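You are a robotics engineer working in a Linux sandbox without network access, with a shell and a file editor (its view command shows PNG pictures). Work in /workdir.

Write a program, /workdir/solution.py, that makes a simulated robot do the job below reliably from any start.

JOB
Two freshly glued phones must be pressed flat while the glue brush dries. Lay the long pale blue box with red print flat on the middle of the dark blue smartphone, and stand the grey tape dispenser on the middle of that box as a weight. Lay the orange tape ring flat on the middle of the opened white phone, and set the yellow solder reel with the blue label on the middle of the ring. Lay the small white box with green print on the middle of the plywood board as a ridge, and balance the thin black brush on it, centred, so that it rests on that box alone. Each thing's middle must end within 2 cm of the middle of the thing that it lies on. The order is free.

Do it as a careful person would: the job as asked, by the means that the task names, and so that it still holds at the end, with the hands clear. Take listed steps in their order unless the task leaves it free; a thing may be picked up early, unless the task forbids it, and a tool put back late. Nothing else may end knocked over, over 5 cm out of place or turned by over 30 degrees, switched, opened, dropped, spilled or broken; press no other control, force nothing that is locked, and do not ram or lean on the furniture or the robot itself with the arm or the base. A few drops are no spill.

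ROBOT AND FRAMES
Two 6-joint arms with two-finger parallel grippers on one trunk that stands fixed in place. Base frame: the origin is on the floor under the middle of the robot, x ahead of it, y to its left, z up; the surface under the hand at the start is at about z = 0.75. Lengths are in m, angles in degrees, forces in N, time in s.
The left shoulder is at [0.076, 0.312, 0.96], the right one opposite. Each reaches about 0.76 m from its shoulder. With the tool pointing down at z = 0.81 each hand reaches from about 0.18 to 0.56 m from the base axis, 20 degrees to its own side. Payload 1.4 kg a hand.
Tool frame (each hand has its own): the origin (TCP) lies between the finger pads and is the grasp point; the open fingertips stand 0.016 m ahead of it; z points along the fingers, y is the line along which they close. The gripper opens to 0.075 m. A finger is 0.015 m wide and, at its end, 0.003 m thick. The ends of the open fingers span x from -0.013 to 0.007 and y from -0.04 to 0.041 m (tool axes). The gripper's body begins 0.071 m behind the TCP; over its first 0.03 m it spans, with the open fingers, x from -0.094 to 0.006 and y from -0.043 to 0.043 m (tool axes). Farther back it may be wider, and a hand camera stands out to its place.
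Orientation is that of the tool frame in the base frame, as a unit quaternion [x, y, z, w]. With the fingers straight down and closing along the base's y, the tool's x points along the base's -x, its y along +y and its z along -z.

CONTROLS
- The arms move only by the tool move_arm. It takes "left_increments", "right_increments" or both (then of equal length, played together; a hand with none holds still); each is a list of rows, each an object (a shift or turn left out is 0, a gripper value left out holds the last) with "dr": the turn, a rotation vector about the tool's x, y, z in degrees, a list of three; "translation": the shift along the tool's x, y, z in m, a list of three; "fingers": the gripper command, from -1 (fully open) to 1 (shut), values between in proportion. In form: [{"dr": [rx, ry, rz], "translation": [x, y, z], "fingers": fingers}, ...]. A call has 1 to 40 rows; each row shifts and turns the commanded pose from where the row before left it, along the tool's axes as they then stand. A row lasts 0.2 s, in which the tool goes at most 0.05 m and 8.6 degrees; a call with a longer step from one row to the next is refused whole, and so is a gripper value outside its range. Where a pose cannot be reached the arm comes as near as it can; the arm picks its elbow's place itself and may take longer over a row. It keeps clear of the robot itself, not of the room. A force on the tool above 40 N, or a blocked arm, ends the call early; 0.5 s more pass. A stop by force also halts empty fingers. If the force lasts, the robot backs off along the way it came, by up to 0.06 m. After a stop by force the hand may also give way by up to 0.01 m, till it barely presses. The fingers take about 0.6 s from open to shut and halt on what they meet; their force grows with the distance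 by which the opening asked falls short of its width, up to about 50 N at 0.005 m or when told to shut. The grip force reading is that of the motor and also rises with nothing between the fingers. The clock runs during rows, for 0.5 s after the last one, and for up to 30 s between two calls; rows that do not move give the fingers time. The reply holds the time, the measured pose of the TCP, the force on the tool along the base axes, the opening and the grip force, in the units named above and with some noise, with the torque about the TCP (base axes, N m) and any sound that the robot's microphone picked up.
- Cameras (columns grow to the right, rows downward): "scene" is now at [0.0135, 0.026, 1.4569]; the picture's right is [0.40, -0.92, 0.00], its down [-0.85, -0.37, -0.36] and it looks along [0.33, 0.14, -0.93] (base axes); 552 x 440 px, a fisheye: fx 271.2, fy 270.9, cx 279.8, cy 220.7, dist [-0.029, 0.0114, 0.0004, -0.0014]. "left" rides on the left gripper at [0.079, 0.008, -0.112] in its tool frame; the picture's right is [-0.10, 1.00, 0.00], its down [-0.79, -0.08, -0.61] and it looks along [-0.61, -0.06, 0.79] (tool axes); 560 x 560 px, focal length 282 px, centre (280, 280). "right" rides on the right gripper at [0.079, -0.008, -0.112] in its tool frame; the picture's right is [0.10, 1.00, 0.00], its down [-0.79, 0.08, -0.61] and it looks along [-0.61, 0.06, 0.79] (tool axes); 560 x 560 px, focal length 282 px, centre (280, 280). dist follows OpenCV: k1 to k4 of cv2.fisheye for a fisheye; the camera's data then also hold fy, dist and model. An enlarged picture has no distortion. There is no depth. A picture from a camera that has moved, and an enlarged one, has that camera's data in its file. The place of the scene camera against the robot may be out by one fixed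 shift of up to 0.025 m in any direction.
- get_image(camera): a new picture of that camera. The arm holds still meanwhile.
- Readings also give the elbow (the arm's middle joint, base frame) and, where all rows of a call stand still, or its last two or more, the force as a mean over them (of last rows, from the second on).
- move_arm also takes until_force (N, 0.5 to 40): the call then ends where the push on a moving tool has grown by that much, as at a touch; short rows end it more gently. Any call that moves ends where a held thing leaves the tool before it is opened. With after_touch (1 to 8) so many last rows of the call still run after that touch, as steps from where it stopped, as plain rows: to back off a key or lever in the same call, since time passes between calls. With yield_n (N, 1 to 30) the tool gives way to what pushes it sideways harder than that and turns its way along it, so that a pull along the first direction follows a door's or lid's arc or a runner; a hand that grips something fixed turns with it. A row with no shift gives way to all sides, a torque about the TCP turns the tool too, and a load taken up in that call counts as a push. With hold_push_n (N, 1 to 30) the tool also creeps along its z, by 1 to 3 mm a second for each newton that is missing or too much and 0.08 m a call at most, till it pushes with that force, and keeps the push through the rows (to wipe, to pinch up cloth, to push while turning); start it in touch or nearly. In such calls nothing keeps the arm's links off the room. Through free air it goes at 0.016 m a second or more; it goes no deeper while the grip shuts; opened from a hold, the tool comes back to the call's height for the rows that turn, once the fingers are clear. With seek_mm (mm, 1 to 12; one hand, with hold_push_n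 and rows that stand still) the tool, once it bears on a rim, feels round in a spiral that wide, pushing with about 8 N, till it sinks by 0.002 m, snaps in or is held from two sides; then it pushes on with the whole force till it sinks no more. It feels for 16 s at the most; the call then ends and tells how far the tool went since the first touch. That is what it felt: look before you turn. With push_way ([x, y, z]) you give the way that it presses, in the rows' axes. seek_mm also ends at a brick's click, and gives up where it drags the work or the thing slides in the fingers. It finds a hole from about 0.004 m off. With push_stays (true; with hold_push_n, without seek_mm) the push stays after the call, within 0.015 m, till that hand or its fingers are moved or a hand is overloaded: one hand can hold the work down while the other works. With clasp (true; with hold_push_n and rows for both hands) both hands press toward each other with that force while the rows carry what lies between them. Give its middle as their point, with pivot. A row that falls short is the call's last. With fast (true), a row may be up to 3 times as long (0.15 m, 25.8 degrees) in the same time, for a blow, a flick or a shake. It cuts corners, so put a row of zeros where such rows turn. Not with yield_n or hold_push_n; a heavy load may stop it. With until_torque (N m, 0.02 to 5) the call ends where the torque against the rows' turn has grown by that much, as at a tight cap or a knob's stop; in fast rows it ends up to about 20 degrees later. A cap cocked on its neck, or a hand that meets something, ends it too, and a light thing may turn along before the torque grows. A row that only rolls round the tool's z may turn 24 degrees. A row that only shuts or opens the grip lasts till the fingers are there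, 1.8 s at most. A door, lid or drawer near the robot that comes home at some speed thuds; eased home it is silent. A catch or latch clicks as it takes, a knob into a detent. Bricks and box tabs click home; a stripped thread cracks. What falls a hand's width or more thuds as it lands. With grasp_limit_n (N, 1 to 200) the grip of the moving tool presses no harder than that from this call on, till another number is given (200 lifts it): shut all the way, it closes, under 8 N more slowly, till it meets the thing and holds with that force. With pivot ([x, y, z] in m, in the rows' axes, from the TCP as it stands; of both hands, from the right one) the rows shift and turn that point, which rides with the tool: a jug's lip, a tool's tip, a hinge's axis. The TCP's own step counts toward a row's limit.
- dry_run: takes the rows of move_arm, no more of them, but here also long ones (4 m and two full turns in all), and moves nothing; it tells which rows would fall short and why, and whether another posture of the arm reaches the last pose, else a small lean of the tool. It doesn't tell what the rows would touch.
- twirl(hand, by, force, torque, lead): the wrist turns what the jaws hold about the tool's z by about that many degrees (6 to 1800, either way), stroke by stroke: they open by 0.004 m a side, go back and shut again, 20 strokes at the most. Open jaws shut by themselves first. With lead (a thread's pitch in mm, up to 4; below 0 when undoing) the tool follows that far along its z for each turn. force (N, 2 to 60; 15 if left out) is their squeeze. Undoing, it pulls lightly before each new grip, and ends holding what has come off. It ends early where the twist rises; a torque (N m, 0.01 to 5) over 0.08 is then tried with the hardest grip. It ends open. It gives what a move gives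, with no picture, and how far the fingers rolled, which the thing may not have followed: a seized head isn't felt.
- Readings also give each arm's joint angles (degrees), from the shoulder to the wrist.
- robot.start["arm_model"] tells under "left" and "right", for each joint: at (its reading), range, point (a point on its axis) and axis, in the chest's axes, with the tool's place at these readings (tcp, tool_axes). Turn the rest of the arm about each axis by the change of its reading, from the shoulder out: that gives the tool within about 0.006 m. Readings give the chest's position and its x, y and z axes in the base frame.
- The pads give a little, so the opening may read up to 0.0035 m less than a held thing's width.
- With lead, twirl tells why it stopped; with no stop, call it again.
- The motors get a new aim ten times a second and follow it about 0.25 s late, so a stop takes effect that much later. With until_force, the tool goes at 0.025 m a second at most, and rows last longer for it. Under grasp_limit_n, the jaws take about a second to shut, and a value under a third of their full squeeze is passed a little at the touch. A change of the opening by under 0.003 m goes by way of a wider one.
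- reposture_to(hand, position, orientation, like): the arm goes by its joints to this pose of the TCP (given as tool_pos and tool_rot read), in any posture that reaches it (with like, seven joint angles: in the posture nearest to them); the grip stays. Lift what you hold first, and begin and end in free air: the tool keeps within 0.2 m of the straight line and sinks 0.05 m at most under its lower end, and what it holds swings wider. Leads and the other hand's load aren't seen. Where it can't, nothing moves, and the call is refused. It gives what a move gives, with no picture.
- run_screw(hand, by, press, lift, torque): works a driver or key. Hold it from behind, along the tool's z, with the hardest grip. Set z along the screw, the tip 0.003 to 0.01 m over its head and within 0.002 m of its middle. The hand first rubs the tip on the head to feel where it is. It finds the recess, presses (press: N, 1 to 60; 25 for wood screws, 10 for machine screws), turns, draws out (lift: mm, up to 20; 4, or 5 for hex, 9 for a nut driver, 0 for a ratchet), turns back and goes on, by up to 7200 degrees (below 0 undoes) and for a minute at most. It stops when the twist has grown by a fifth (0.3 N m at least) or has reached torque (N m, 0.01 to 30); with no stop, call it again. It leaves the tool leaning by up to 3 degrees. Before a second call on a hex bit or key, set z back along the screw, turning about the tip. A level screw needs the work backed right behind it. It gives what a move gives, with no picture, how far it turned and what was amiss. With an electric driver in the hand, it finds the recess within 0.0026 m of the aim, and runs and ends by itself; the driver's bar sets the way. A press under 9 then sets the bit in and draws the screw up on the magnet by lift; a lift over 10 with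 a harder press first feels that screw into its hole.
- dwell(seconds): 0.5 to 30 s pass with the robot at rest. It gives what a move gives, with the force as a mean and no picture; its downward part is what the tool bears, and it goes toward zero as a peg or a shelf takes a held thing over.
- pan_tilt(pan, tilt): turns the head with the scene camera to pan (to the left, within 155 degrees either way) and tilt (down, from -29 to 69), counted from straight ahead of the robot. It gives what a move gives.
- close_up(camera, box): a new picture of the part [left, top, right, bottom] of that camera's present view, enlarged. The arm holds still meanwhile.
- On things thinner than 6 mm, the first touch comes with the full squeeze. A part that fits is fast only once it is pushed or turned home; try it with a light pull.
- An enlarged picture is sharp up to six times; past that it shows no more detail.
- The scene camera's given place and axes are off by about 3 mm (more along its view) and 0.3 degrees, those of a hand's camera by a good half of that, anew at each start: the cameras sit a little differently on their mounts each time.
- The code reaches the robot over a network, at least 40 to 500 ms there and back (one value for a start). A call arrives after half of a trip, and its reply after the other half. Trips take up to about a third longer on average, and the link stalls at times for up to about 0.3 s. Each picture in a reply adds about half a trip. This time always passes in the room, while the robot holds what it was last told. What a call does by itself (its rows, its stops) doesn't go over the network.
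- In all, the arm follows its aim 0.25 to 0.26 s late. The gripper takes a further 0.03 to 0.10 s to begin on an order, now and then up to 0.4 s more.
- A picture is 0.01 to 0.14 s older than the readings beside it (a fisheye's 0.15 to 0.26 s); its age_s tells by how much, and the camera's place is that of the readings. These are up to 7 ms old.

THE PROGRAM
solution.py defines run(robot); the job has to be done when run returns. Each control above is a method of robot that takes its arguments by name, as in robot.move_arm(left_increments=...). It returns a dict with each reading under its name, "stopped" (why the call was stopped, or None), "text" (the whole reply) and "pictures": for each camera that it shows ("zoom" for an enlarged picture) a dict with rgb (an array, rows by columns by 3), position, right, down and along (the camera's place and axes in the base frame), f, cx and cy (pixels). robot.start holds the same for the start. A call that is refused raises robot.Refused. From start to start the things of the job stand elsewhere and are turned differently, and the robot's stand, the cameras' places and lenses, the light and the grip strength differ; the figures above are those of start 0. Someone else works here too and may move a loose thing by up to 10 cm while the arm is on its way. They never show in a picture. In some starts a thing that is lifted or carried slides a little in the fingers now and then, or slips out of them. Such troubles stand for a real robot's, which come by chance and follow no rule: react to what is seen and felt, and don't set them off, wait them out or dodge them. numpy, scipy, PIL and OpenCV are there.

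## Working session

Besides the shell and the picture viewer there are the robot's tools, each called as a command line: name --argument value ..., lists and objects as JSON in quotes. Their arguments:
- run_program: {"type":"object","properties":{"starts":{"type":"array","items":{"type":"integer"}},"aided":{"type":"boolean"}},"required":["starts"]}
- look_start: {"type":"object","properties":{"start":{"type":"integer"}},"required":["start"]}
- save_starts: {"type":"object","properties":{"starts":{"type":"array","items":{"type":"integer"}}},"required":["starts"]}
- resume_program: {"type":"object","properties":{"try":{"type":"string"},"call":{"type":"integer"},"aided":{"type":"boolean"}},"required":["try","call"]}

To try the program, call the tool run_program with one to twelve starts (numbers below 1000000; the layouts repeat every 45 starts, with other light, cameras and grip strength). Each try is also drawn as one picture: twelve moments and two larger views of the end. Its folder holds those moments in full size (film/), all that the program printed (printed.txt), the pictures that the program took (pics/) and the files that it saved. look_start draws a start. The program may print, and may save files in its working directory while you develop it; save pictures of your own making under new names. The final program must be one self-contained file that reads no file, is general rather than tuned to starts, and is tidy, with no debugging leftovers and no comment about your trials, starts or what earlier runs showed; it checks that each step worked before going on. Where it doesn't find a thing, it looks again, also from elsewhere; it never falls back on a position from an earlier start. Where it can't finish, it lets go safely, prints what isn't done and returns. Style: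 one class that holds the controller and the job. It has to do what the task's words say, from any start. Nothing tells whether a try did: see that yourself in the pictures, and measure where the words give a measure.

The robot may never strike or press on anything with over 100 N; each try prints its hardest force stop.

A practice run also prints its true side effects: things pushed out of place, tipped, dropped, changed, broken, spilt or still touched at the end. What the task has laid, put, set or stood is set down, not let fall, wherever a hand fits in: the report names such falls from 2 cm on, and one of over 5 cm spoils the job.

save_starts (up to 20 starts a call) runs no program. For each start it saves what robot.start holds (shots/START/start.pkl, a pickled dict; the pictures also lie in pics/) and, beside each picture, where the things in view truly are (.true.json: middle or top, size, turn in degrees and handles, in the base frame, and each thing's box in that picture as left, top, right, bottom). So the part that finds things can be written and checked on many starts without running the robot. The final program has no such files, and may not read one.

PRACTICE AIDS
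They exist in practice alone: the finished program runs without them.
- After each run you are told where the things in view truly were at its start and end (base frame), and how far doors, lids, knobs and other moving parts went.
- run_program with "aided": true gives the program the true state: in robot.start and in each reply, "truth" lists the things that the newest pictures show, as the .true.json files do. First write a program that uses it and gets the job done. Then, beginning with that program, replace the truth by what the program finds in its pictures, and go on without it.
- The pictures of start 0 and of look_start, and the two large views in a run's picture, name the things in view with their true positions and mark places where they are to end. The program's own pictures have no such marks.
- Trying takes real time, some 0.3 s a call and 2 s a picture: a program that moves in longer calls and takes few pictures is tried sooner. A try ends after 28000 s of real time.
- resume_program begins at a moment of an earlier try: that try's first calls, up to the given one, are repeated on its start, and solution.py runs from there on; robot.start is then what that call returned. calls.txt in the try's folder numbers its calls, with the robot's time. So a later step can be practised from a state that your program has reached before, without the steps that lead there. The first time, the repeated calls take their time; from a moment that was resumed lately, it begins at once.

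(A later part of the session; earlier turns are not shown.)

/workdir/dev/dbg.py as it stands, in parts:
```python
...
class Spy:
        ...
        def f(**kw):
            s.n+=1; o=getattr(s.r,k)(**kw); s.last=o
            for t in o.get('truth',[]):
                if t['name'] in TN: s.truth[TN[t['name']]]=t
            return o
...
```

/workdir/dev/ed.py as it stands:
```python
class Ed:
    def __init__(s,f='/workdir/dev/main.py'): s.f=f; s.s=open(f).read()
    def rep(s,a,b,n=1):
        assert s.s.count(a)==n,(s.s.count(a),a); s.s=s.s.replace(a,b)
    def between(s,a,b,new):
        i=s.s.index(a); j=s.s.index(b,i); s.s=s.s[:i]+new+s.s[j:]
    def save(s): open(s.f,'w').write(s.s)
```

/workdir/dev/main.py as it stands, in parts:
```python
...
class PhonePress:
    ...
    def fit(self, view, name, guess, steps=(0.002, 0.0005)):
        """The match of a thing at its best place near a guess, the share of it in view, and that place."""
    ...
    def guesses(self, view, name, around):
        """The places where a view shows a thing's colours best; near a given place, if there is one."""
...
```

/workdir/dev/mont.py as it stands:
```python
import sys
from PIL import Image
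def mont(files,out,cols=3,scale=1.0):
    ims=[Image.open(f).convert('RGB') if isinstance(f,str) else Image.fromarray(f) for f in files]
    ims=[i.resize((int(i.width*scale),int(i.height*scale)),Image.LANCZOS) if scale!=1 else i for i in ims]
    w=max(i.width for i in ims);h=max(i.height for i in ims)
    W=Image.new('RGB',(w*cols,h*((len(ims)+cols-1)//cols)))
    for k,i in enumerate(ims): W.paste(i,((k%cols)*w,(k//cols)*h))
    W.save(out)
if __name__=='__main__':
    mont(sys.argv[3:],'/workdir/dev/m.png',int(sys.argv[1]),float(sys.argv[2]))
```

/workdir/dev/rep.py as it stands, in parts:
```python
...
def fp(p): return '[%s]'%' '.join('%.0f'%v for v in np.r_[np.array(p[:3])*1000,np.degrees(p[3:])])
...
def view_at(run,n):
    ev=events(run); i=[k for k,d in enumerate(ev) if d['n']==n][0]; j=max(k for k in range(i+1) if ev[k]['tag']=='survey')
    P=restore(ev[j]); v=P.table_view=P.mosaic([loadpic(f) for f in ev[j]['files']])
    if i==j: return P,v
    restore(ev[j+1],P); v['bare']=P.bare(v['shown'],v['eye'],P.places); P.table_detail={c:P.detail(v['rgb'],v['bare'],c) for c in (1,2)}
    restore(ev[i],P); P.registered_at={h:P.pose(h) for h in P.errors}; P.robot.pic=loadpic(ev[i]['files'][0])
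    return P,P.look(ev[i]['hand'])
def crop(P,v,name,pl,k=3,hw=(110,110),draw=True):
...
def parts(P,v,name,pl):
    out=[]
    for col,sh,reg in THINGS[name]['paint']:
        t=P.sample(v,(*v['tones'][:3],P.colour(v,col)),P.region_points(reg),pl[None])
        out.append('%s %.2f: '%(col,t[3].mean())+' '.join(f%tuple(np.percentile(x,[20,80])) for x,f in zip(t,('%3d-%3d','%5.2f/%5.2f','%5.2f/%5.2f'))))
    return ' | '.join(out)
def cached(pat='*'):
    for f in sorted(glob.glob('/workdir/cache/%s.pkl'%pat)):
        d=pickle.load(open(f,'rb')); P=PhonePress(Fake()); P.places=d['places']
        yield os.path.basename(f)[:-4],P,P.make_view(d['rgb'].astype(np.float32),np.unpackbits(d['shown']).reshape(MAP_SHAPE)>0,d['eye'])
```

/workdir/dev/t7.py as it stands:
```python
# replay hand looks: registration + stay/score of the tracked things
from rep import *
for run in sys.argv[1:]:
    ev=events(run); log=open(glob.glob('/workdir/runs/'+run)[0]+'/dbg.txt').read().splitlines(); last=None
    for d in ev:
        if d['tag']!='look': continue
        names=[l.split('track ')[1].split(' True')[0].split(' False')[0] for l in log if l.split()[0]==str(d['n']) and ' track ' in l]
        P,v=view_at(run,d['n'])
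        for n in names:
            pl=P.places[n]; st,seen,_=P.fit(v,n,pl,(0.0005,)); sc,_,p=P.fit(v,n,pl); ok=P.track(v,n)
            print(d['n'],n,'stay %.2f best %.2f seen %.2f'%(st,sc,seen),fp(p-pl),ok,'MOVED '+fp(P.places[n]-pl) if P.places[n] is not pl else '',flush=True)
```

run_program --starts '[216,227,228,230,234,235,236,239,240,243]' --aided true

```text
start 216: the program ran to its end; ended at 383 s after 232 calls; force stops 0; side effects: none; picture: runs/022_start216/film.png
truly, at the start (base frame, m): blue cable box middle [0.436, 0.234, 0.762], turned 90.0 degrees; blue smartphone middle [0.56, 0.067, 0.754], turned 180.0 degrees; tape dispenser middle [0.562, 0.229, 0.786], turned -180.0 degrees; heat tape roll middle [0.663, 0.034, 0.756], turned -163.0 degrees; opened white phone middle [0.58, -0.15, 0.753], turned 90.0 degrees; small white cable box middle [0.394, -0.297, 0.765], turned 90.0 degrees; plywood work board middle [0.332, -0.011, 0.754], turned 86.0 degrees; black board brush middle [0.489, -0.402, 0.758], turned 180.0 degrees; red screwdriver middle [0.4, 0.461, 0.756], turned 90.0 degrees; phone battery middle [0.58, -0.178, 0.754], turned 91.0 degrees; pale phone mid-frame middle [0.42, -0.5, 0.753], turned 90.0 degrees; iron stand middle [0.783, -0.153, 0.792], turned 90.0 degrees; steel parts dish middle [0.742, -0.312, 0.757], turned 90.0 degrees; red glue box middle [0.675, 0.41, 0.81], turned 95.0 degrees
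truly, at the end (base frame, m): blue cable box middle [0.558, 0.067, 0.771], turned 110.0 degrees; blue smartphone middle [0.56, 0.067, 0.754], turned -180.0 degrees; tape dispenser middle [0.557, 0.067, 0.819], turned 108.0 degrees; heat tape roll middle [0.578, -0.15, 0.762], turned -149.0 degrees; opened white phone middle [0.58, -0.15, 0.753], turned 90.0 degrees; solder reel middle [0.582, -0.15, 0.781], turned 91.0 degrees; small white cable box middle [0.33, -0.009, 0.774], turned 66.0 degrees; plywood work board middle [0.332, -0.011, 0.754], turned 86.0 degrees; black board brush middle [0.331, -0.011, 0.797], turned -114.0 degrees; steel tweezers middle [0.317, -0.49, 0.754], turned 90.0 degrees; tweezers leg middle [0.323, -0.5, 0.754], turned to -0.0 degrees (shut 0.0, open 5.0); red screwdriver middle [0.4, 0.461, 0.756], turned 90.0 degrees; pale phone mid-frame middle [0.42, -0.5, 0.753], turned 90.0 degrees
truly, parts that move: tweezers leg turns from 0 (shut) to 5 (open) degrees: -0 at the start, -0 to -0 on the way, -0 at the end; near board screw turns from 0 (shut) to 360 (open) degrees: 0 at the start, 0 to 0 on the way, 0 at the end; far board screw turns from 0 (shut) to 360 (open) degrees: 0 at the start, 0 to 0 on the way, 0 at the end; phone louder key slides from 0 (shut) to 1 (open) mm: -0 at the start, -0 to -0 on the way, -0 at the end; phone quieter key slides from 0 (shut) to 1 (open) mm: -0 at the start, -0 to -0 on the way, -0 at the end; phone power key slides from 0 (shut) to 1 (open) mm: -0 at the start, -0 to -0 on the way, -0 at the end
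The job is done.

start 227: the program ran to its end; ended at 357 s after 244 calls; force stops 0; side effects: none; picture: runs/022_start227/film.png
truly, at the start (base frame, m): blue cable box middle [0.341, 0.103, 0.762], turned 90.0 degrees; blue smartphone middle [0.56, 0.067, 0.754], turned 180.0 degrees; tape dispenser middle [0.4, 0.314, 0.786], turned -180.0 degrees; heat tape roll middle [0.663, -0.025, 0.756], turned 145.0 degrees; opened white phone middle [0.58, -0.15, 0.753], turned 90.0 degrees; solder reel middle [0.63, -0.281, 0.763], turned 90.0 degrees; small white cable box middle [0.339, -0.362, 0.765], turned 90.0 degrees; plywood work board middle [0.323, -0.117, 0.754], turned -102.0 degrees; black board brush middle [0.437, -0.293, 0.758], turned 180.0 degrees; phone battery middle [0.58, -0.178, 0.754], turned 91.0 degrees; steel tweezers middle [0.317, -0.49, 0.754], turned 90.0 degrees; red screwdriver middle [0.4, 0.461, 0.756], turned 90.0 degrees; tweezers leg middle [0.323, -0.5, 0.754], turned to -0.0 degrees (shut 0.0, open 5.0); dark phone mid-frame middle [0.69, 0.195, 0.753], turned 82.0 degrees; pale phone mid-frame middle [0.42, -0.5, 0.753], turned 90.0 degrees
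truly, at the end (base frame, m): blue cable box middle [0.557, 0.069, 0.771], turned 100.0 degrees; blue smartphone middle [0.56, 0.067, 0.754], turned 180.0 degrees; tape dispenser middle [0.557, 0.07, 0.819], turned 120.0 degrees; heat tape roll middle [0.585, -0.149, 0.762], turned 152.0 degrees; opened white phone middle [0.58, -0.15, 0.753], turned 90.0 degrees; solder reel middle [0.59, -0.148, 0.781], turned 92.0 degrees; small white cable box middle [0.327, -0.115, 0.774], turned -163.0 degrees; plywood work board middle [0.323, -0.117, 0.754], turned -102.0 degrees; black board brush middle [0.321, -0.118, 0.797], turned -163.0 degrees; steel tweezers middle [0.317, -0.49, 0.754], turned 90.0 degrees; tweezers leg middle [0.323, -0.5, 0.754], turned to -0.0 degrees (shut 0.0, open 5.0); red screwdriver middle [0.4, 0.461, 0.756], turned 90.0 degrees; pale phone mid-frame middle [0.42, -0.5, 0.753], turned 90.0 degrees
truly, parts that move: tweezers leg turns from 0 (shut) to 5 (open) degrees: -0 at the start, -0 to -0 on the way, -0 at the end; near board screw turns from 0 (shut) to 360 (open) degrees: 0 at the start, 0 to 0 on the way, 0 at the end; far board screw turns from 0 (shut) to 360 (open) degrees: 0 at the start, 0 to 0 on the way, 0 at the end; phone power key slides from 0 (shut) to 1 (open) mm: -0 at the start, -0 to -0 on the way, -0 at the end; phone quieter key slides from 0 (shut) to 1 (open) mm: -0 at the start, -0 to -0 on the way, -0 at the end; phone louder key slides from 0 (shut) to 1 (open) mm: -0 at the start, -0 to -0 on the way, -0 at the end
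The job is done.

start 228: the program ran to its end; ended at 324 s after 238 calls; force stops 0; side effects: none; picture: runs/022_start228/film.png
truly, at the start (base frame, m): blue cable box middle [0.414, 0.269, 0.762], turned 90.0 degrees; blue smartphone middle [0.56, 0.168, 0.754], turned -180.0 degrees; tape dispenser middle [0.453, 0.371, 0.786], turned -180.0 degrees; heat tape roll middle [0.649, 0.035, 0.756], turned -77.0 degrees; opened white phone middle [0.58, -0.05, 0.753], turned 90.0 degrees; solder reel middle [0.63, -0.181, 0.763], turned 90.0 degrees; small white cable box middle [0.367, -0.154, 0.765], turned 90.0 degrees; plywood work board middle [0.371, -0.011, 0.754], turned -5.0 degrees; black board brush middle [0.4, -0.265, 0.758], turned -180.0 degrees; phone battery middle [0.58, -0.078, 0.754], turned 92.0 degrees; steel tweezers middle [0.317, -0.39, 0.754], turned 90.0 degrees; tweezers leg middle [0.323, -0.4, 0.754], turned to -0.0 degrees (shut 0.0, open 5.0); pale phone mid-frame middle [0.42, -0.4, 0.753], turned 90.0 degrees
truly, at the end (base frame, m): blue cable box middle [0.557, 0.166, 0.771], turned -80.0 degrees; blue smartphone middle [0.56, 0.168, 0.754], turned -180.0 degrees; tape dispenser middle [0.556, 0.165, 0.819], turned 100.0 degrees; heat tape roll middle [0.583, -0.053, 0.762], turned -74.0 degrees; opened white phone middle [0.58, -0.05, 0.753], turned 90.0 degrees; solder reel middle [0.592, -0.05, 0.781], turned 87.0 degrees; small white cable box middle [0.37, -0.009, 0.774], turned 115.0 degrees; plywood work board middle [0.371, -0.011, 0.754], turned -5.0 degrees; black board brush middle [0.37, -0.011, 0.797], turned -66.0 degrees; steel tweezers middle [0.317, -0.39, 0.754], turned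 90.0 degrees; tweezers leg middle [0.323, -0.4, 0.754], turned to -0.0 degrees (shut 0.0, open 5.0); pale phone mid-frame middle [0.42, -0.4, 0.753], turned 90.0 degrees; red screwdriver middle [0.4, 0.561, 0.756], turned 90.0 degrees; white adaptor box middle [0.565, -0.5, 0.78], turned 86.0 degrees
truly, parts that move: tweezers leg turns from 0 (shut) to 5 (open) degrees: -0 at the start, -0 to -0 on the way, -0 at the end; phone power key slides from 0 (shut) to 1 (open) mm: -0 at the start, -0 to -0 on the way, -0 at the end; near board screw turns from 0 (shut) to 360 (open) degrees: 0 at the start, 0 to 0 on the way, 0 at the end; far board screw turns from 0 (shut) to 360 (open) degrees: 0 at the start, 0 to 0 on the way, 0 at the end; phone louder key slides from 0 (shut) to 1 (open) mm: -0 at the start, -0 to -0 on the way, -0 at the end; phone quieter key slides from 0 (shut) to 1 (open) mm: -0 at the start, -0 to -0 on the way, -0 at the end
The job is done.

start 230: the program ran to its end; ended at 408 s after 276 calls; force stops 0; side effects: none; picture: runs/022_start230/film.png
truly, at the start (base frame, m): blue cable box middle [0.365, 0.283, 0.762], turned 90.0 degrees; blue smartphone middle [0.56, 0.117, 0.754], turned 180.0 degrees; tape dispenser middle [0.418, 0.408, 0.786], turned -180.0 degrees; heat tape roll middle [0.658, 0.115, 0.756], turned 114.0 degrees; opened white phone middle [0.58, -0.1, 0.753], turned 90.0 degrees; solder reel middle [0.63, -0.231, 0.763], turned 90.0 degrees; small white cable box middle [0.337, -0.241, 0.765], turned 90.0 degrees; plywood work board middle [0.399, 0.014, 0.754], turned -115.0 degrees; black board brush middle [0.424, -0.351, 0.758], turned 180.0 degrees; red screwdriver middle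 [0.4, 0.511, 0.756], turned 90.0 degrees; phone battery middle [0.58, -0.128, 0.754], turned 91.0 degrees; dark phone mid-frame middle [0.69, 0.245, 0.753], turned 82.0 degrees; steel tweezers middle [0.317, -0.44, 0.754], turned 90.0 degrees; tweezers leg middle [0.323, -0.45, 0.754], turned to -0.0 degrees (shut 0.0, open 5.0); pale phone mid-frame middle [0.42, -0.45, 0.753], turned 90.0 degrees; red glue box middle [0.675, 0.46, 0.81], turned 95.0 degrees
truly, at the end (base frame, m): blue cable box middle [0.556, 0.115, 0.771], turned 100.0 degrees; blue smartphone middle [0.56, 0.118, 0.754], turned -180.0 degrees; tape dispenser middle [0.553, 0.116, 0.819], turned 101.0 degrees; heat tape roll middle [0.578, -0.101, 0.762], turned 111.0 degrees; opened white phone middle [0.58, -0.1, 0.753], turned 90.0 degrees; solder reel middle [0.586, -0.101, 0.781], turned 88.0 degrees; small white cable box middle [0.403, 0.014, 0.774], turned 55.0 degrees; plywood work board middle [0.399, 0.014, 0.754], turned -115.0 degrees; black board brush middle [0.404, 0.014, 0.797], turned -125.0 degrees; steel tweezers middle [0.317, -0.44, 0.754], turned 90.0 degrees; tweezers leg middle [0.323, -0.45, 0.754], turned to -0.0 degrees (shut 0.0, open 5.0); red screwdriver middle [0.4, 0.511, 0.756], turned 90.0 degrees; pale phone mid-frame middle [0.42, -0.45, 0.753], turned 90.0 degrees
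truly, parts that move: tweezers leg turns from 0 (shut) to 5 (open) degrees: -0 at the start, -0 to -0 on the way, -0 at the end; far board screw turns from 0 (shut) to 360 (open) degrees: 0 at the start, 0 to 0 on the way, 0 at the end; near board screw turns from 0 (shut) to 360 (open) degrees: 0 at the start, 0 to 0 on the way, 0 at the end; phone louder key slides from 0 (shut) to 1 (open) mm: -0 at the start, -0 to -0 on the way, -0 at the end
Trouble: the dispenser is not where it was.
Trouble: the dispenser is not where it was.
The job is done.

start 234: the program ran to its end; ended at 442 s after 268 calls; force stops 0; side effects: none; picture: runs/022_start234/film.png
truly, at the start (base frame, m): blue cable box middle [0.389, 0.235, 0.762], turned 90.0 degrees; blue smartphone middle [0.56, 0.117, 0.754], turned 180.0 degrees; tape dispenser middle [0.539, 0.253, 0.786], turned -180.0 degrees; heat tape roll middle [0.667, 0.083, 0.756], turned 123.0 degrees; opened white phone middle [0.58, -0.1, 0.753], turned 90.0 degrees; solder reel middle [0.63, -0.231, 0.763], turned 90.0 degrees; small white cable box middle [0.355, -0.128, 0.765], turned 90.0 degrees; plywood work board middle [0.45, 0.0, 0.754], turned 90.0 degrees; black board brush middle [0.368, -0.237, 0.758], turned 180.0 degrees; phone battery middle [0.58, -0.128, 0.754], turned 91.0 degrees; dark phone mid-frame middle [0.69, 0.245, 0.753], turned 82.0 degrees; steel tweezers middle [0.317, -0.44, 0.754], turned 90.0 degrees; tweezers leg middle [0.323, -0.45, 0.754], turned to -0.0 degrees (shut 0.0, open 5.0); pale phone mid-frame middle [0.42, -0.45, 0.753], turned 90.0 degrees
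truly, at the end (base frame, m): blue cable box middle [0.561, 0.117, 0.771], turned 112.0 degrees; blue smartphone middle [0.56, 0.117, 0.754], turned -180.0 degrees; tape dispenser middle [0.561, 0.116, 0.819], turned 111.0 degrees; heat tape roll middle [0.584, -0.103, 0.762], turned 105.0 degrees; opened white phone middle [0.58, -0.1, 0.753], turned 90.0 degrees; solder reel middle [0.587, -0.101, 0.781], turned 96.0 degrees; small white cable box middle [0.449, -0.001, 0.774], turned 130.0 degrees; plywood work board middle [0.45, 0.0, 0.754], turned 90.0 degrees; black board brush middle [0.45, -0.002, 0.797], turned 130.0 degrees; steel tweezers middle [0.317, -0.44, 0.754], turned 90.0 degrees; tweezers leg middle [0.323, -0.45, 0.754], turned to -0.0 degrees (shut 0.0, open 5.0); red screwdriver middle [0.4, 0.511, 0.756], turned 90.0 degrees; pale phone mid-frame middle [0.42, -0.45, 0.753], turned 90.0 degrees; white adaptor box middle [0.565, -0.55, 0.78], turned 86.0 degrees
truly, parts that move: tweezers leg turns from 0 (shut) to 5 (open) degrees: -0 at the start, -0 to -0 on the way, -0 at the end; near board screw turns from 0 (shut) to 360 (open) degrees: 0 at the start, 0 to 0 on the way, 0 at the end; far board screw turns from 0 (shut) to 360 (open) degrees: 0 at the start, 0 to 0 on the way, 0 at the end; phone louder key slides from 0 (shut) to 1 (open) mm: -0 at the start, -0 to -0 on the way, -0 at the end; phone quieter key slides from 0 (shut) to 1 (open) mm: -0 at the start, -0 to -0 on the way, -0 at the end; phone power key slides from 0 (shut) to 1 (open) mm: -0 at the start, -0 to -0 on the way, -0 at the end
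Trouble: the reel has left the fingers.
The job is done.

start 235: the program ran to its end; ended at 318 s after 226 calls; force stops 0; side effects: none; picture: runs/022_start235/film.png
truly, at the start (base frame, m): blue cable box middle [0.337, 0.275, 0.762], turned 90.0 degrees; blue smartphone middle [0.56, 0.117, 0.754], turned 180.0 degrees; tape dispenser middle [0.471, 0.311, 0.786], turned -180.0 degrees; heat tape roll middle [0.652, 0.082, 0.756], turned 15.0 degrees; opened white phone middle [0.58, -0.1, 0.753], turned 90.0 degrees; solder reel middle [0.63, -0.231, 0.763], turned 90.0 degrees; small white cable box middle [0.328, -0.25, 0.765], turned 90.0 degrees; plywood work board middle [0.427, 0.02, 0.754], turned 98.0 degrees; black board brush middle [0.496, -0.205, 0.758], turned 180.0 degrees; phone battery middle [0.58, -0.128, 0.754], turned 91.0 degrees; pale phone mid-frame middle [0.42, -0.45, 0.753], turned 90.0 degrees; red screwdriver middle [0.4, 0.511, 0.756], turned 90.0 degrees; steel parts dish middle [0.742, -0.262, 0.757], turned 90.0 degrees; iron stand middle [0.783, -0.103, 0.792], turned 90.0 degrees; dark phone mid-frame middle [0.69, 0.245, 0.753], turned 82.0 degrees
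truly, at the end (base frame, m): blue cable box middle [0.559, 0.12, 0.771], turned 101.0 degrees; blue smartphone middle [0.56, 0.117, 0.754], turned -180.0 degrees; tape dispenser middle [0.555, 0.117, 0.819], turned 100.0 degrees; heat tape roll middle [0.586, -0.102, 0.762], turned 15.0 degrees; opened white phone middle [0.58, -0.1, 0.753], turned 90.0 degrees; solder reel middle [0.595, -0.101, 0.781], turned 90.0 degrees; small white cable box middle [0.428, 0.019, 0.774], turned 58.0 degrees; plywood work board middle [0.427, 0.02, 0.754], turned 98.0 degrees; black board brush middle [0.426, 0.018, 0.797], turned -121.0 degrees; steel tweezers middle [0.317, -0.44, 0.754], turned 90.0 degrees; tweezers leg middle [0.323, -0.45, 0.754], turned to -0.0 degrees (shut 0.0, open 5.0); red screwdriver middle [0.4, 0.511, 0.756], turned 90.0 degrees; pale phone mid-frame middle [0.42, -0.45, 0.753], turned 90.0 degrees; white adaptor box middle [0.565, -0.55, 0.78], turned 86.0 degrees
truly, parts that move: tweezers leg turns from 0 (shut) to 5 (open) degrees: -0 at the start, -0 to -0 on the way, -0 at the end; far board screw turns from 0 (shut) to 360 (open) degrees: 0 at the start, 0 to 0 on the way, 0 at the end; near board screw turns from 0 (shut) to 360 (open) degrees: 0 at the start, 0 to 0 on the way, 0 at the end; phone louder key slides from 0 (shut) to 1 (open) mm: -0 at the start, -0 to -0 on the way, -0 at the end; phone quieter key slides from 0 (shut) to 1 (open) mm: -0 at the start, -0 to -0 on the way, -0 at the end; phone power key slides from 0 (shut) to 1 (open) mm: -0 at the start, -0 to -0 on the way, -0 at the end
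The job is done.

start 236: the program ran to its end; ended at 268 s after 226 calls; force stops 0; side effects: none; picture: runs/022_start236/film.png
truly, at the start (base frame, m): blue cable box middle [0.425, 0.273, 0.762], turned 90.0 degrees; blue smartphone middle [0.51, 0.167, 0.754], turned 180.0 degrees; tape dispenser middle [0.405, 0.452, 0.786], turned -180.0 degrees; heat tape roll middle [0.616, 0.083, 0.756], turned -38.0 degrees; opened white phone middle [0.53, -0.05, 0.753], turned 90.0 degrees; solder reel middle [0.58, -0.181, 0.763], turned 90.0 degrees; small white cable box middle [0.372, -0.142, 0.765], turned 90.0 degrees; plywood work board middle [0.315, 0.094, 0.754], turned 172.0 degrees; black board brush middle [0.389, -0.255, 0.758], turned 180.0 degrees; phone battery middle [0.53, -0.078, 0.754], turned 91.0 degrees; steel tweezers middle [0.267, -0.39, 0.754], turned 90.0 degrees; tweezers leg middle [0.273, -0.4, 0.754], turned to -0.0 degrees (shut 0.0, open 5.0); red screwdriver middle [0.35, 0.561, 0.756], turned 90.0 degrees; dark phone mid-frame middle [0.64, 0.295, 0.753], turned 82.0 degrees; pale phone mid-frame middle [0.37, -0.4, 0.753], turned 90.0 degrees
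truly, at the end (base frame, m): blue cable box middle [0.511, 0.169, 0.771], turned 90.0 degrees; blue smartphone middle [0.51, 0.168, 0.754], turned 180.0 degrees; tape dispenser middle [0.511, 0.171, 0.819], turned 90.0 degrees; heat tape roll middle [0.533, -0.051, 0.762], turned -34.0 degrees; opened white phone middle [0.528, -0.049, 0.753], turned 91.0 degrees; solder reel middle [0.539, -0.052, 0.781], turned 83.0 degrees; small white cable box middle [0.32, 0.094, 0.774], turned 122.0 degrees; plywood work board middle [0.315, 0.094, 0.754], turned 172.0 degrees; black board brush middle [0.318, 0.091, 0.797], turned -58.0 degrees; steel tweezers middle [0.267, -0.39, 0.754], turned 90.0 degrees; tweezers leg middle [0.273, -0.4, 0.754], turned to -0.0 degrees (shut 0.0, open 5.0); pale phone mid-frame middle [0.37, -0.4, 0.753], turned 90.0 degrees; red screwdriver middle [0.35, 0.561, 0.756], turned 90.0 degrees; white adaptor box middle [0.515, -0.5, 0.78], turned 86.0 degrees
truly, parts that move: tweezers leg turns from 0 (shut) to 5 (open) degrees: -0 at the start, -0 to -0 on the way, -0 at the end; phone power key slides from 0 (shut) to 1 (open) mm: -0 at the start, -0 to -0 on the way, -0 at the end; near board screw turns from 0 (shut) to 360 (open) degrees: 0 at the start, 0 to 0 on the way, 0 at the end; far board screw turns from 0 (shut) to 360 (open) degrees: 0 at the start, 0 to 0 on the way, 0 at the end; phone louder key slides from 0 (shut) to 1 (open) mm: -0 at the start, -0 to -0 on the way, -0 at the end; phone quieter key slides from 0 (shut) to 1 (open) mm: -0 at the start, -0 to -0 on the way, -0 at the end
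The job is done.

start 239: the program ran to its end; ended at 310 s after 234 calls; force stops 0; side effects: none; picture: runs/022_start239/film.png
truly, at the start (base frame, m): blue cable box middle [0.432, 0.174, 0.762], turned 90.0 degrees; blue smartphone middle [0.51, 0.117, 0.754], turned 180.0 degrees; tape dispenser middle [0.354, 0.321, 0.786], turned -180.0 degrees; heat tape roll middle [0.617, 0.059, 0.756], turned -14.0 degrees; opened white phone middle [0.53, -0.1, 0.753], turned 90.0 degrees; solder reel middle [0.58, -0.231, 0.763], turned 90.0 degrees; small white cable box middle [0.402, -0.109, 0.765], turned 90.0 degrees; plywood work board middle [0.284, -0.088, 0.754], turned 95.0 degrees; black board brush middle [0.475, -0.317, 0.758], turned 180.0 degrees; phone battery middle [0.53, -0.128, 0.754], turned 91.0 degrees; dark phone mid-frame middle [0.64, 0.245, 0.753], turned 82.0 degrees; pale phone mid-frame middle [0.37, -0.45, 0.753], turned 90.0 degrees; steel parts dish middle [0.692, -0.262, 0.757], turned 90.0 degrees; iron stand middle [0.733, -0.103, 0.792], turned 90.0 degrees; small green sensor board middle [0.72, 0.16, 0.75], turned 90.0 degrees; red glue box middle [0.625, 0.46, 0.81], turned 95.0 degrees
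truly, at the end (base frame, m): blue cable box middle [0.509, 0.116, 0.771], turned 90.0 degrees; blue smartphone middle [0.51, 0.117, 0.754], turned 180.0 degrees; tape dispenser middle [0.509, 0.113, 0.819], turned 89.0 degrees; heat tape roll middle [0.538, -0.105, 0.762], turned -22.0 degrees; opened white phone middle [0.53, -0.1, 0.753], turned 90.0 degrees; solder reel middle [0.542, -0.104, 0.781], turned 94.0 degrees; small white cable box middle [0.284, -0.086, 0.774], turned 105.0 degrees; plywood work board middle [0.284, -0.088, 0.754], turned 95.0 degrees; black board brush middle [0.278, -0.087, 0.797], turned -75.0 degrees; red screwdriver middle [0.35, 0.511, 0.756], turned 90.0 degrees; steel tweezers middle [0.267, -0.44, 0.754], turned 90.0 degrees; tweezers leg middle [0.273, -0.45, 0.754], turned to -0.0 degrees (shut 0.0, open 5.0); pale phone mid-frame middle [0.37, -0.45, 0.753], turned 90.0 degrees; white adaptor box middle [0.515, -0.55, 0.78], turned 86.0 degrees; phone battery middle [0.531, -0.128, 0.754], turned 91.0 degrees; red glue box middle [0.625, 0.46, 0.81], turned 95.0 degrees
truly, parts that move: tweezers leg turns from 0 (shut) to 5 (open) degrees: -0 at the start, -0 to -0 on the way, -0 at the end; far board screw turns from 0 (shut) to 360 (open) degrees: 0 at the start, 0 to 0 on the way, 0 at the end; near board screw turns from 0 (shut) to 360 (open) degrees: 0 at the start, 0 to 0 on the way, 0 at the end; phone louder key slides from 0 (shut) to 1 (open) mm: -0 at the start, -0 to -0 on the way, -0 at the end; phone quieter key slides from 0 (shut) to 1 (open) mm: -0 at the start, -0 to -0 on the way, -0 at the end
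The job is done.

start 240: the program ran to its end; ended at 297 s after 228 calls; force stops 0; side effects: none; picture: runs/022_start240/film.png
truly, at the start (base frame, m): blue cable box middle [0.345, 0.257, 0.762], turned 90.0 degrees; blue smartphone middle [0.51, 0.168, 0.754], turned -180.0 degrees; tape dispenser middle [0.465, 0.298, 0.786], turned -180.0 degrees; heat tape roll middle [0.607, 0.146, 0.756], turned -75.0 degrees; opened white phone middle [0.53, -0.05, 0.753], turned 90.0 degrees; solder reel middle [0.58, -0.181, 0.763], turned 90.0 degrees; small white cable box middle [0.298, -0.12, 0.765], turned 90.0 degrees; plywood work board middle [0.4, 0.05, 0.754], turned 90.0 degrees; black board brush middle [0.295, -0.208, 0.758], turned -180.0 degrees; phone battery middle [0.53, -0.078, 0.754], turned 92.0 degrees; tweezers leg middle [0.273, -0.4, 0.754], turned to -0.0 degrees (shut 0.0, open 5.0); steel tweezers middle [0.267, -0.39, 0.754], turned 90.0 degrees; pale phone mid-frame middle [0.37, -0.4, 0.753], turned 90.0 degrees; red screwdriver middle [0.35, 0.561, 0.756], turned 90.0 degrees; dark phone mid-frame middle [0.64, 0.295, 0.753], turned 82.0 degrees; steel parts dish middle [0.692, -0.212, 0.757], turned 90.0 degrees
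truly, at the end (base frame, m): blue cable box middle [0.506, 0.169, 0.771], turned 91.0 degrees; blue smartphone middle [0.51, 0.168, 0.754], turned -180.0 degrees; tape dispenser middle [0.508, 0.167, 0.819], turned 90.0 degrees; heat tape roll middle [0.533, -0.052, 0.762], turned -74.0 degrees; opened white phone middle [0.53, -0.05, 0.753], turned 90.0 degrees; solder reel middle [0.535, -0.051, 0.781], turned 87.0 degrees; small white cable box middle [0.402, 0.05, 0.774], turned 130.0 degrees; plywood work board middle [0.4, 0.05, 0.754], turned 90.0 degrees; black board brush middle [0.403, 0.049, 0.797], turned 129.0 degrees; steel tweezers middle [0.267, -0.39, 0.754], turned 90.0 degrees; tweezers leg middle [0.273, -0.4, 0.754], turned to -0.0 degrees (shut 0.0, open 5.0); pale phone mid-frame middle [0.37, -0.4, 0.753], turned 90.0 degrees; red screwdriver middle [0.35, 0.561, 0.756], turned 90.0 degrees; white adaptor box middle [0.515, -0.5, 0.78], turned 86.0 degrees
truly, parts that move: tweezers leg turns from 0 (shut) to 5 (open) degrees: -0 at the start, -0 to -0 on the way, -0 at the end; phone power key slides from 0 (shut) to 1 (open) mm: -0 at the start, -0 to -0 on the way, -0 at the end; far board screw turns from 0 (shut) to 360 (open) degrees: 0 at the start, 0 to 0 on the way, 0 at the end; near board screw turns from 0 (shut) to 360 (open) degrees: 0 at the start, 0 to 0 on the way, 0 at the end; phone louder key slides from 0 (shut) to 1 (open) mm: -0 at the start, -0 to -0 on the way, -0 at the end; phone quieter key slides from 0 (shut) to 1 (open) mm: -0 at the start, -0 to -0 on the way, -0 at the end
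The job is done.

start 243: the program ran to its end; ended at 283 s after 224 calls; force stops 0; side effects: none; picture: runs/022_start243/film.png
truly, at the start (base frame, m): blue cable box middle [0.48, 0.162, 0.762], turned 90.0 degrees; blue smartphone middle [0.56, 0.067, 0.754], turned 180.0 degrees; tape dispenser middle [0.459, 0.304, 0.786], turned -180.0 degrees; heat tape roll middle [0.644, 0.013, 0.756], turned 70.0 degrees; opened white phone middle [0.58, -0.15, 0.753], turned 90.0 degrees; solder reel middle [0.63, -0.281, 0.763], turned 90.0 degrees; small white cable box middle [0.461, -0.246, 0.765], turned 90.0 degrees; plywood work board middle [0.45, -0.05, 0.754], turned 90.0 degrees; black board brush middle [0.328, -0.408, 0.758], turned -180.0 degrees; red screwdriver middle [0.4, 0.461, 0.756], turned 90.0 degrees; phone battery middle [0.58, -0.178, 0.754], turned 91.0 degrees; steel tweezers middle [0.317, -0.49, 0.754], turned 90.0 degrees; tweezers leg middle [0.323, -0.5, 0.754], turned to -0.0 degrees (shut 0.0, open 5.0); red glue box middle [0.675, 0.41, 0.81], turned 95.0 degrees; pale phone mid-frame middle [0.42, -0.5, 0.753], turned 90.0 degrees
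truly, at the end (base frame, m): blue cable box middle [0.559, 0.064, 0.771], turned 120.0 degrees; blue smartphone middle [0.557, 0.066, 0.754], turned -180.0 degrees; tape dispenser middle [0.554, 0.067, 0.819], turned 121.0 degrees; heat tape roll middle [0.586, -0.151, 0.762], turned 62.0 degrees; opened white phone middle [0.58, -0.15, 0.753], turned 90.0 degrees; solder reel middle [0.592, -0.149, 0.781], turned 90.0 degrees; small white cable box middle [0.449, -0.05, 0.774], turned 50.0 degrees; plywood work board middle [0.45, -0.05, 0.754], turned 90.0 degrees; black board brush middle [0.446, -0.051, 0.797], turned -129.0 degrees; steel tweezers middle [0.317, -0.49, 0.754], turned 90.0 degrees; tweezers leg middle [0.323, -0.5, 0.754], turned to -0.0 degrees (shut 0.0, open 5.0); red screwdriver middle [0.4, 0.461, 0.756], turned 90.0 degrees; pale phone mid-frame middle [0.42, -0.5, 0.753], turned 90.0 degrees
truly, parts that move: tweezers leg turns from 0 (shut) to 5 (open) degrees: -0 at the start, -0 to -0 on the way, -0 at the end; near board screw turns from 0 (shut) to 360 (open) degrees: 0 at the start, 0 to 0 on the way, 0 at the end; far board screw turns from 0 (shut) to 360 (open) degrees: 0 at the start, 0 to 0 on the way, 0 at the end; phone louder key slides from 0 (shut) to 1 (open) mm: -0 at the start, -0 to -0 on the way, -0 at the end
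The job is done.
```

```bash
cd /workdir && grep -n -A14 "ADVANCE dispenser" runs/022_start230/dbg.txt | grep -v "  go \|fingers" | cut -c1-230 | head -50; echo; grep -n -B16 -A14 "TROUBLE" runs/022_start234/dbg.txt | cut -c1-200
```

```text
155:203 292.1 ADVANCE dispenser [428 403 750 0]
156-203 292.1   plan dispenser  blue box 0.41 left [423 403 780 0 30 0]
159-207 300.9   look left 189 0 [-5.   1.3  1.2] [ 9.1 -7.3 -1.5] DIFFER
160-207 300.9    track dispenser True stay 1.27 seen 0.89 best 1.27 [2 -2 0 0]  search 1.20 0.73 [-40 -2 0 0] (0 4)
161-207 300.9   plan dispenser  blue box 0.51 left [423 403 780 0 30 0]
163-210 307.1   look left 186 186 [-5.1  1.1  1.2] [ 9.4 -7.9 -2.1] 
164-210 307.1    track dispenser False stay 0.95 seen 0.91 best 0.95 [-10 -2 0 0]  search 1.24 0.72 [-60 -2 0 -0] (0 4)
165-210 307.1 TROUBLE RuntimeError('the dispenser is not where it was')
169-219 316.1 SURVEY drop 6 real 449 dispenser [428 403 750 0]; reel [581 -110 769 -5]; blue box [566 108 759 -259]; white box [414 4 759 55]; smartphone [569 111 750 91]; white phone [592 -109 750 91]; board [408 3 750 245]; ring
--
172:219 316.1 ADVANCE dispenser [428 403 750 0]
173-219 316.1   plan dispenser  blue box 0.50 left [421 403 780 0 35 0]
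176-223 324.7   look left 179 178 [-5.   1.1  1. ] [ 9.5 -7.5 -2.6] 
177-223 324.7    track dispenser False stay 0.96 seen 0.89 best 0.96 [1 -2 0 0]  search 1.27 0.64 [-63 -2 0 -0] (0 4)
178-223 324.7 TROUBLE RuntimeError('the dispenser is not where it was')
182-232 333.9 SURVEY drop 6 real 483 dispenser [428 403 750 0]; reel [581 -110 769 -5]; blue box [566 108 759 -259]; white box [414 4 759 55]; smartphone [569 111 750 91]; white phone [592 -109 750 91]; board [408 3 750 245]; ring
183-232 333.9    errs dispenser(0 4) reel(-15 1) blue box(0 1) white box(1 -1) smartphone(-0 2) white phone(2 0) board(-1 -1) ring(0 -0) brush(-1 -1) TRUE {'ring': 2, 'reel': 8, 'white box': 4, 'brush': 1, 'blue box': 4}
184-232 333.9    miss {'ring': 4.0, 'reel': 3.0, 'white box': 5.9, 'brush': 1.4, 'blue box': 4.6} missing []
185:232 333.9 ADVANCE dispenser [428 403 750 0]
186-232 333.9   plan dispenser  blue box 0.50 left [421 403 780 0 35 0]
189-236 344.8   look left 181 180 [-5.   1.2  1. ] [ 9.4 -7.5 -2.6] 
190-236 344.8    track dispenser True stay 1.08 seen 0.89 best 1.08 [2 -2 0 0]  search 1.17 0.63 [-57 -2 0 -0] (0 4)
191-236 344.8   plan dispenser  blue box 0.50 left [421 403 780 0 35 0]
193-241 353.1   look left 156 156 [-5.1  1.2  0.7] [ 9.7 -9.3 -2.9] 
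194-241 353.1    track dispenser True stay 1.10 seen 0.91 best 1.10 [3 -2 0 1]  search 1.31 0.72 [-61 -2 0 -0] (0 4)
195-241 353.1   plan dispenser  blue box 0.50 left [421 403 780 0 35 0]

34- 51  88.0    miss {'ring': 4.1} missing []
35- 51  88.0 ADVANCE reel [633 -231 750 0]
36- 51  88.0   plan reel  ring 0.11 right [628 -232 770 15 30 0]
37- 52  94.4     fingers 72 -> 71.8 0.0 [0 0 0 0 0 -0]
38- 54  98.8     go right [628 -232 860 15 30 0] off [1 -1 5 -0 0 0] calls 2 slack 1.2 F [-14.3  -2.2  -1.5]
39- 55  98.8   look right 177 0 [-1.9 -3.4  0.8] [14.7 -1.   6.9] DIFFER
40- 55  98.8    track reel True stay 1.86 seen 1.00 best 1.86 [0 0 0 0]   (-14 -2)
41- 55  98.8   plan reel  ring 0.11 right [628 -232 770 15 30 0]
42- 57 103.5     go right [628 -232 811 15 30 0] off [1 1 0 -0 0 -0] calls 2 slack 1.8 F [ 3.6 -0.4  1.9]
43- 58 103.5   look right 139 141 [-1.9 -3.4  1.1] [15.4  0.7  6.1] 
44- 58 103.5    track reel True stay 1.82 seen 1.00 best 1.82 [0 1 0 0]   (-14 -2)
45- 58 103.5   plan reel  ring 0.11 right [628 -232 770 15 30 0]
46- 62 111.2     go right [628 -232 771 15 30 0] off [-1 -0 -2 -0 -0 0] calls 4 slack 2.1 F [-4.5  0.2 -0.4]
47- 63 113.5     fingers 0 -> 50.4 25.0 [0 -0 0 -0 -0 -0]
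48- 66 118.8       text: stopped in row 2 (right hand): the held thing left the tool; the commanded pose is now the measured one
49- 66 118.8     go right [627 -233 790 15 30 0] off [3 1 8 0 1 -0] calls 2 slack 2.0 F [-9.4 -0.6  0.2]
50: 66 118.8 TROUBLE RuntimeError('the reel has left the fingers')
51- 67 120.5     fingers 72 -> 71.9 0.1 [0 -0 1 -0 0 -0]
52- 68 122.1     go right [631 -232 844 15 31 0] off [-3 -1 -10 -0 -1 0] calls 1 slack 1.5 F [-4.1  0.7 -2.2]
53- 70 126.6     go right [240 -360 1000 -11 0 0] off [-1 -0 3 -0 0 -0] calls 2 slack 0.3 F [ 0.5  1.9 -1.6]
54- 76 126.6 SURVEY drop 14 real 197 dispenser [557 256 750 1]; reel [633 -229 750 0]; blue box [406 238 750 90]; white box [371 -126 750 89]; smartphone [577 121 750 91]; white phone [599 -98 750 91]
55- 76 126.6    errs dispenser(1 1) reel(-14 -3) blue box(0 1) white box(-1 0) smartphone(0 2) white phone(2 0) board(-1 -1) ring(0 -0) brush(-1 -1) TRUE {'ring': 4}
56- 76 126.6    miss {'ring': 4.1} missing []
57- 76 126.6 ADVANCE reel [633 -229 750 0]
58- 76 126.6   plan reel  ring 0.11 right [627 -230 770 8 30 0]
59- 77 132.9     fingers 72 -> 71.9 0.0 [-1 0 -0 -0 -0 0]
60- 79 137.3     go right [627 -230 860 8 30 0] off [-3 -2 6 -1 -0 -0] calls 2 slack 1.4 F [-14.2  -2.3  -1.1]
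61- 80 137.3   look right 200 203 [-1.7 -3.3  0.9] [14.6 -0.6  6.1] 
62- 80 137.3    track reel True stay 1.86 seen 1.00 best 1.86 [0 0 0 3]   (-14 -3)
63- 80 137.3   plan reel  ring 0.11 right [627 -230 770 8 30 0]
64- 84 144.7     go right [627 -230 811 8 30 0] off [0 1 -0 0 -0 -0] calls 4 slack 1.9 F [ 6.2  0.4 -2.3]
```

```bash
cd /workdir && grep -h "track" runs/022_*/dbg.txt | grep -v "True stay 1.[3-9]" | cut -c1-190 | head -60
```

```text
226 329.6    track blue box True stay 0.72 seen 0.00 best 0.97 [7 8 0 1]  search 0.83 0.45 [-62 25 -9 530] (2 1)
207 300.9    track dispenser True stay 1.27 seen 0.89 best 1.27 [2 -2 0 0]  search 1.20 0.73 [-40 -2 0 0] (0 4)
210 307.1    track dispenser False stay 0.95 seen 0.91 best 0.95 [-10 -2 0 0]  search 1.24 0.72 [-60 -2 0 -0] (0 4)
223 324.7    track dispenser False stay 0.96 seen 0.89 best 0.96 [1 -2 0 0]  search 1.27 0.64 [-63 -2 0 -0] (0 4)
236 344.8    track dispenser True stay 1.08 seen 0.89 best 1.08 [2 -2 0 0]  search 1.17 0.63 [-57 -2 0 -0] (0 4)
241 353.1    track dispenser True stay 1.10 seen 0.91 best 1.10 [3 -2 0 1]  search 1.31 0.72 [-61 -2 0 -0] (0 4)
257 379.0    track blue box True stay 0.80 seen 0.01 best 0.92 [4 5 0 -3]  search 1.14 0.22 [-58 111 -9 525] (0 1)
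 85 144.7    track reel True stay 0.14 seen 1.00 best 0.19 [-9 6 0 0] MOVED [-63 -48 0 3] search 1.94 0.63 [-63 -48 0 3] (-14 -3)
249 408.4    track blue box True stay 0.86 seen 0.03 best 0.97 [10 9 0 -4]  search 0.50 0.38 [-56 22 -9 528] (-0 1)
210 296.4    track blue box True stay 0.71 seen 0.00 best 1.03 [8 7 0 3]  search 1.13 0.18 [-57 113 -9 522] (0 0)
209 248.4    track blue box True stay 0.70 seen 0.00 best 1.10 [4 10 0 5]  search 1.03 0.31 [-11 56 0 426] (-0 0)
 93 126.2    track white box True stay 0.26 seen 1.00 best 0.55 [-4 -6 0 1] MOVED [-23 -61 0 -2] search 1.77 0.77 [-23 -61 0 -2] (-2 -1)
215 284.0    track blue box True stay 0.70 seen 0.00 best 0.70 [0 0 0 0]  search 0.53 0.52 [-19 73 -9 462] (1 0)
217 288.5    track blue box True stay 0.70 seen 0.00 best 0.70 [0 0 0 0]  search 0.92 0.25 [-13 55 0 416] (1 0)
 22  37.9    track ring True stay 0.55 seen 1.00 best 0.74 [-10 -10 0 -29] MOVED [-15 -27 0 3] search 1.85 0.91 [-15 -27 0 3] (0 0)
211 276.3    track blue box True stay 0.70 seen 0.00 best 0.70 [0 0 0 0]  search 1.05 0.36 [-4 55 0 423] (1 -0)
```

```bash
cd /workdir/dev && cat > t9.py <<'EOF'
from rep import *
ims=[]
for n in (207,210,223):
    P,v=view_at('022_start230',n); pl=P.places['dispenser']
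    print(n,parts(P,v,'dispenser',pl),P.fit(v,'dispenser',pl,(0.0005,))[:2])
    ims.append(cv2.resize(P.robot.pic['rgb'][:400],None,fx=1,fy=1))
    ims.append(cv2.resize(crop(P,v,'dispenser',pl,1,hw=(200,280),draw=2),(560,400)))
Image.fromarray(np.vstack([np.hstack(ims[0::2]),np.hstack(ims[1::2])])).save('/tmp/a.png')
EOF
python3 t9.py
```

```text
207 cream 0.79: 202-246 -0.00/ 0.03  0.02/ 0.11 | cream 0.35: 239-251 -0.00/ 0.00 -0.00/ 0.04 | grey 0.93: 189-223 -0.00/-0.00 -0.00/-0.00 | grey 0.96: 184-219 -0.00/-0.00 -0.00/-0.00 | grey 0.31:  71-234 -0.00/ 0.02  0.00/ 0.10 (np.float64(1.270604514275844), np.float32(0.88505745))
210 cream 0.63: 196-219  0.00/ 0.01 -0.00/ 0.11 | cream 0.00: 219-220  0.00/ 0.00 -0.00/-0.00 | grey 1.00: 183-216  0.00/ 0.00 -0.00/-0.00 | grey 1.00: 183-211  0.00/ 0.00 -0.00/-0.00 | grey 0.62:  99-210  0.00/ 0.01 -0.00/ 0.09 (np.float64(0.9504434573250574), np.float32(0.9137931))
223 cream 0.59: 195-219  0.00/ 0.01 -0.00/ 0.11 | cream 0.00: 218-219  0.00/ 0.00 -0.00/-0.00 | grey 1.00: 188-216  0.00/ 0.00 -0.00/-0.00 | grey 1.00: 184-209  0.00/ 0.00 -0.00/-0.00 | grey 0.53:  75-207  0.00/ 0.01 -0.00/ 0.09 (np.float64(0.958512997912699), np.float32(0.88505745))
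```

View /tmp/a.png

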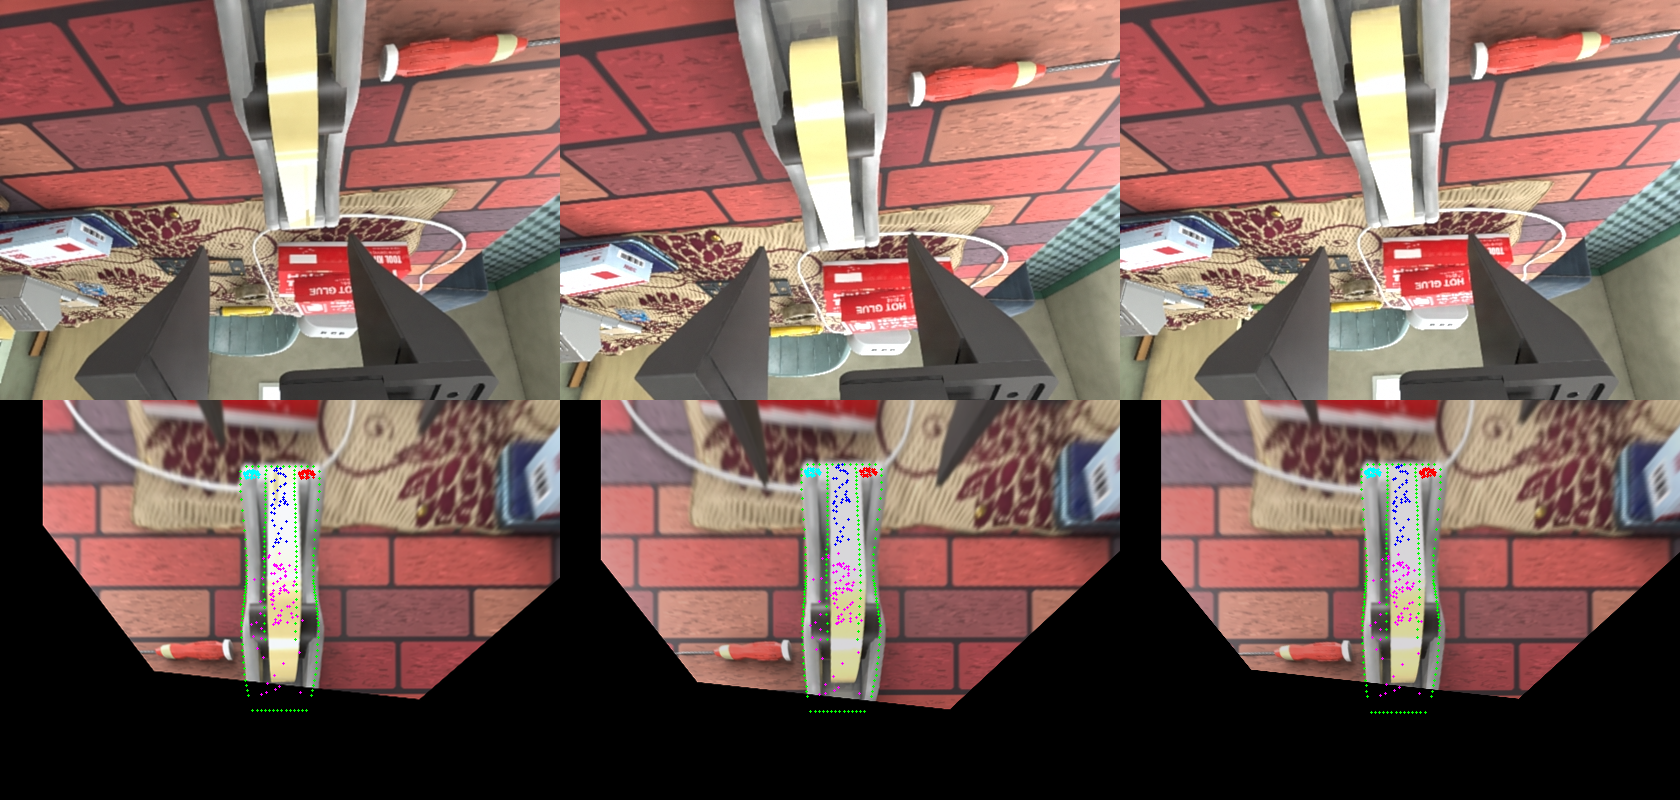

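```bash
cd /workdir/dev && cat > t6b.py <<'EOF'
from rep import *
name=sys.argv[1]; out=[]
for tag,P,v in cached('*'):
    old=P.places.pop(name,None)
    fits=sorted([P.fit(v,name,g) for g in P.guesses(v,name,None)],key=lambda f:-f[0]*(f[1]>.35))
    b=fits[0]; o=[f for f in fits if np.linalg.norm((f[2]-b[2])[:2])>0.03]
    out.append('%.2f/%.2f%s'%(b[0],o[0][0] if o else 0,fp((b[2]-old)[:3]) if np.abs(b[2]-old)[:3].max()>.003 else ''))
print(' '.join(out))
EOF
cp main.py /tmp/main_before.py; mkdir -p /tmp/b && cp rep.py mont.py t6b.py /tmp/b/ && cp main.py /tmp/b/main.py && sed -i "s#/workdir/dev#/tmp/b#" /tmp/b/rep.py
python3 - <<'EOF'
from ed import Ed
e=Ed()
e.rep('''("cream", 0.85, (10, 60, -6, 6, 58, 63))''','''("glossy cream", 0.85, (10, 60, -6, 6, 58, 63))''')
e.rep('''    "brown": (''','''    "glossy cream": ((135, 999), (-0.05, 0.075), (-0.012, 0.17)),
    "brown": (''')
e.save()
EOF
(cd /tmp/b && python3 t6b.py dispenser) & python3 t6b.py dispenser > /tmp/after.txt; wait; echo; cat /tmp/after.txt; python3 t7.py 022_start230 | grep dispenser
```

```text
1.56/1.18 1.58/1.20 1.67/1.16 1.62/1.18 1.55/1.18 1.55/1.19 1.59/1.09 1.60/1.12 1.58/1.20 1.47/1.18 1.59/1.16[-9 -0 0] 1.56/1.17[-7 -0 0] 1.57/1.11[6 -1 0] 1.55/1.14 1.64/1.13 1.62/1.18 1.65/1.14 1.49/1.13 1.58/1.17 1.40/1.18[9 -7 0] 1.64/1.15 1.29/1.15[3 -15 0] 1.66/1.18 1.38/1.19 1.57/1.17 1.18/1.16[171 -184 -33] 1.68/1.16 1.41/1.12 1.57/1.16 1.16/1.16[177 -189 -33]
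207 dispenser stay 1.45 best 1.45 seen 0.89 [2 -2 0 1] True 
210 dispenser stay 1.51 best 1.52 seen 0.91 [-10 -2 0 0] True 
223 dispenser stay 1.50 best 1.51 seen 0.88 [-4 -2 0 -0] True 
236 dispenser stay 1.48 best 1.49 seen 0.89 [3 -2 0 0] True 
241 dispenser stay 1.46 best 1.46 seen 0.91 [2 -2 0 0] True mkdir: cannot create directory ‘/tmp/b’: File exists
bash: cd: /tmp/b: Not a directory
```

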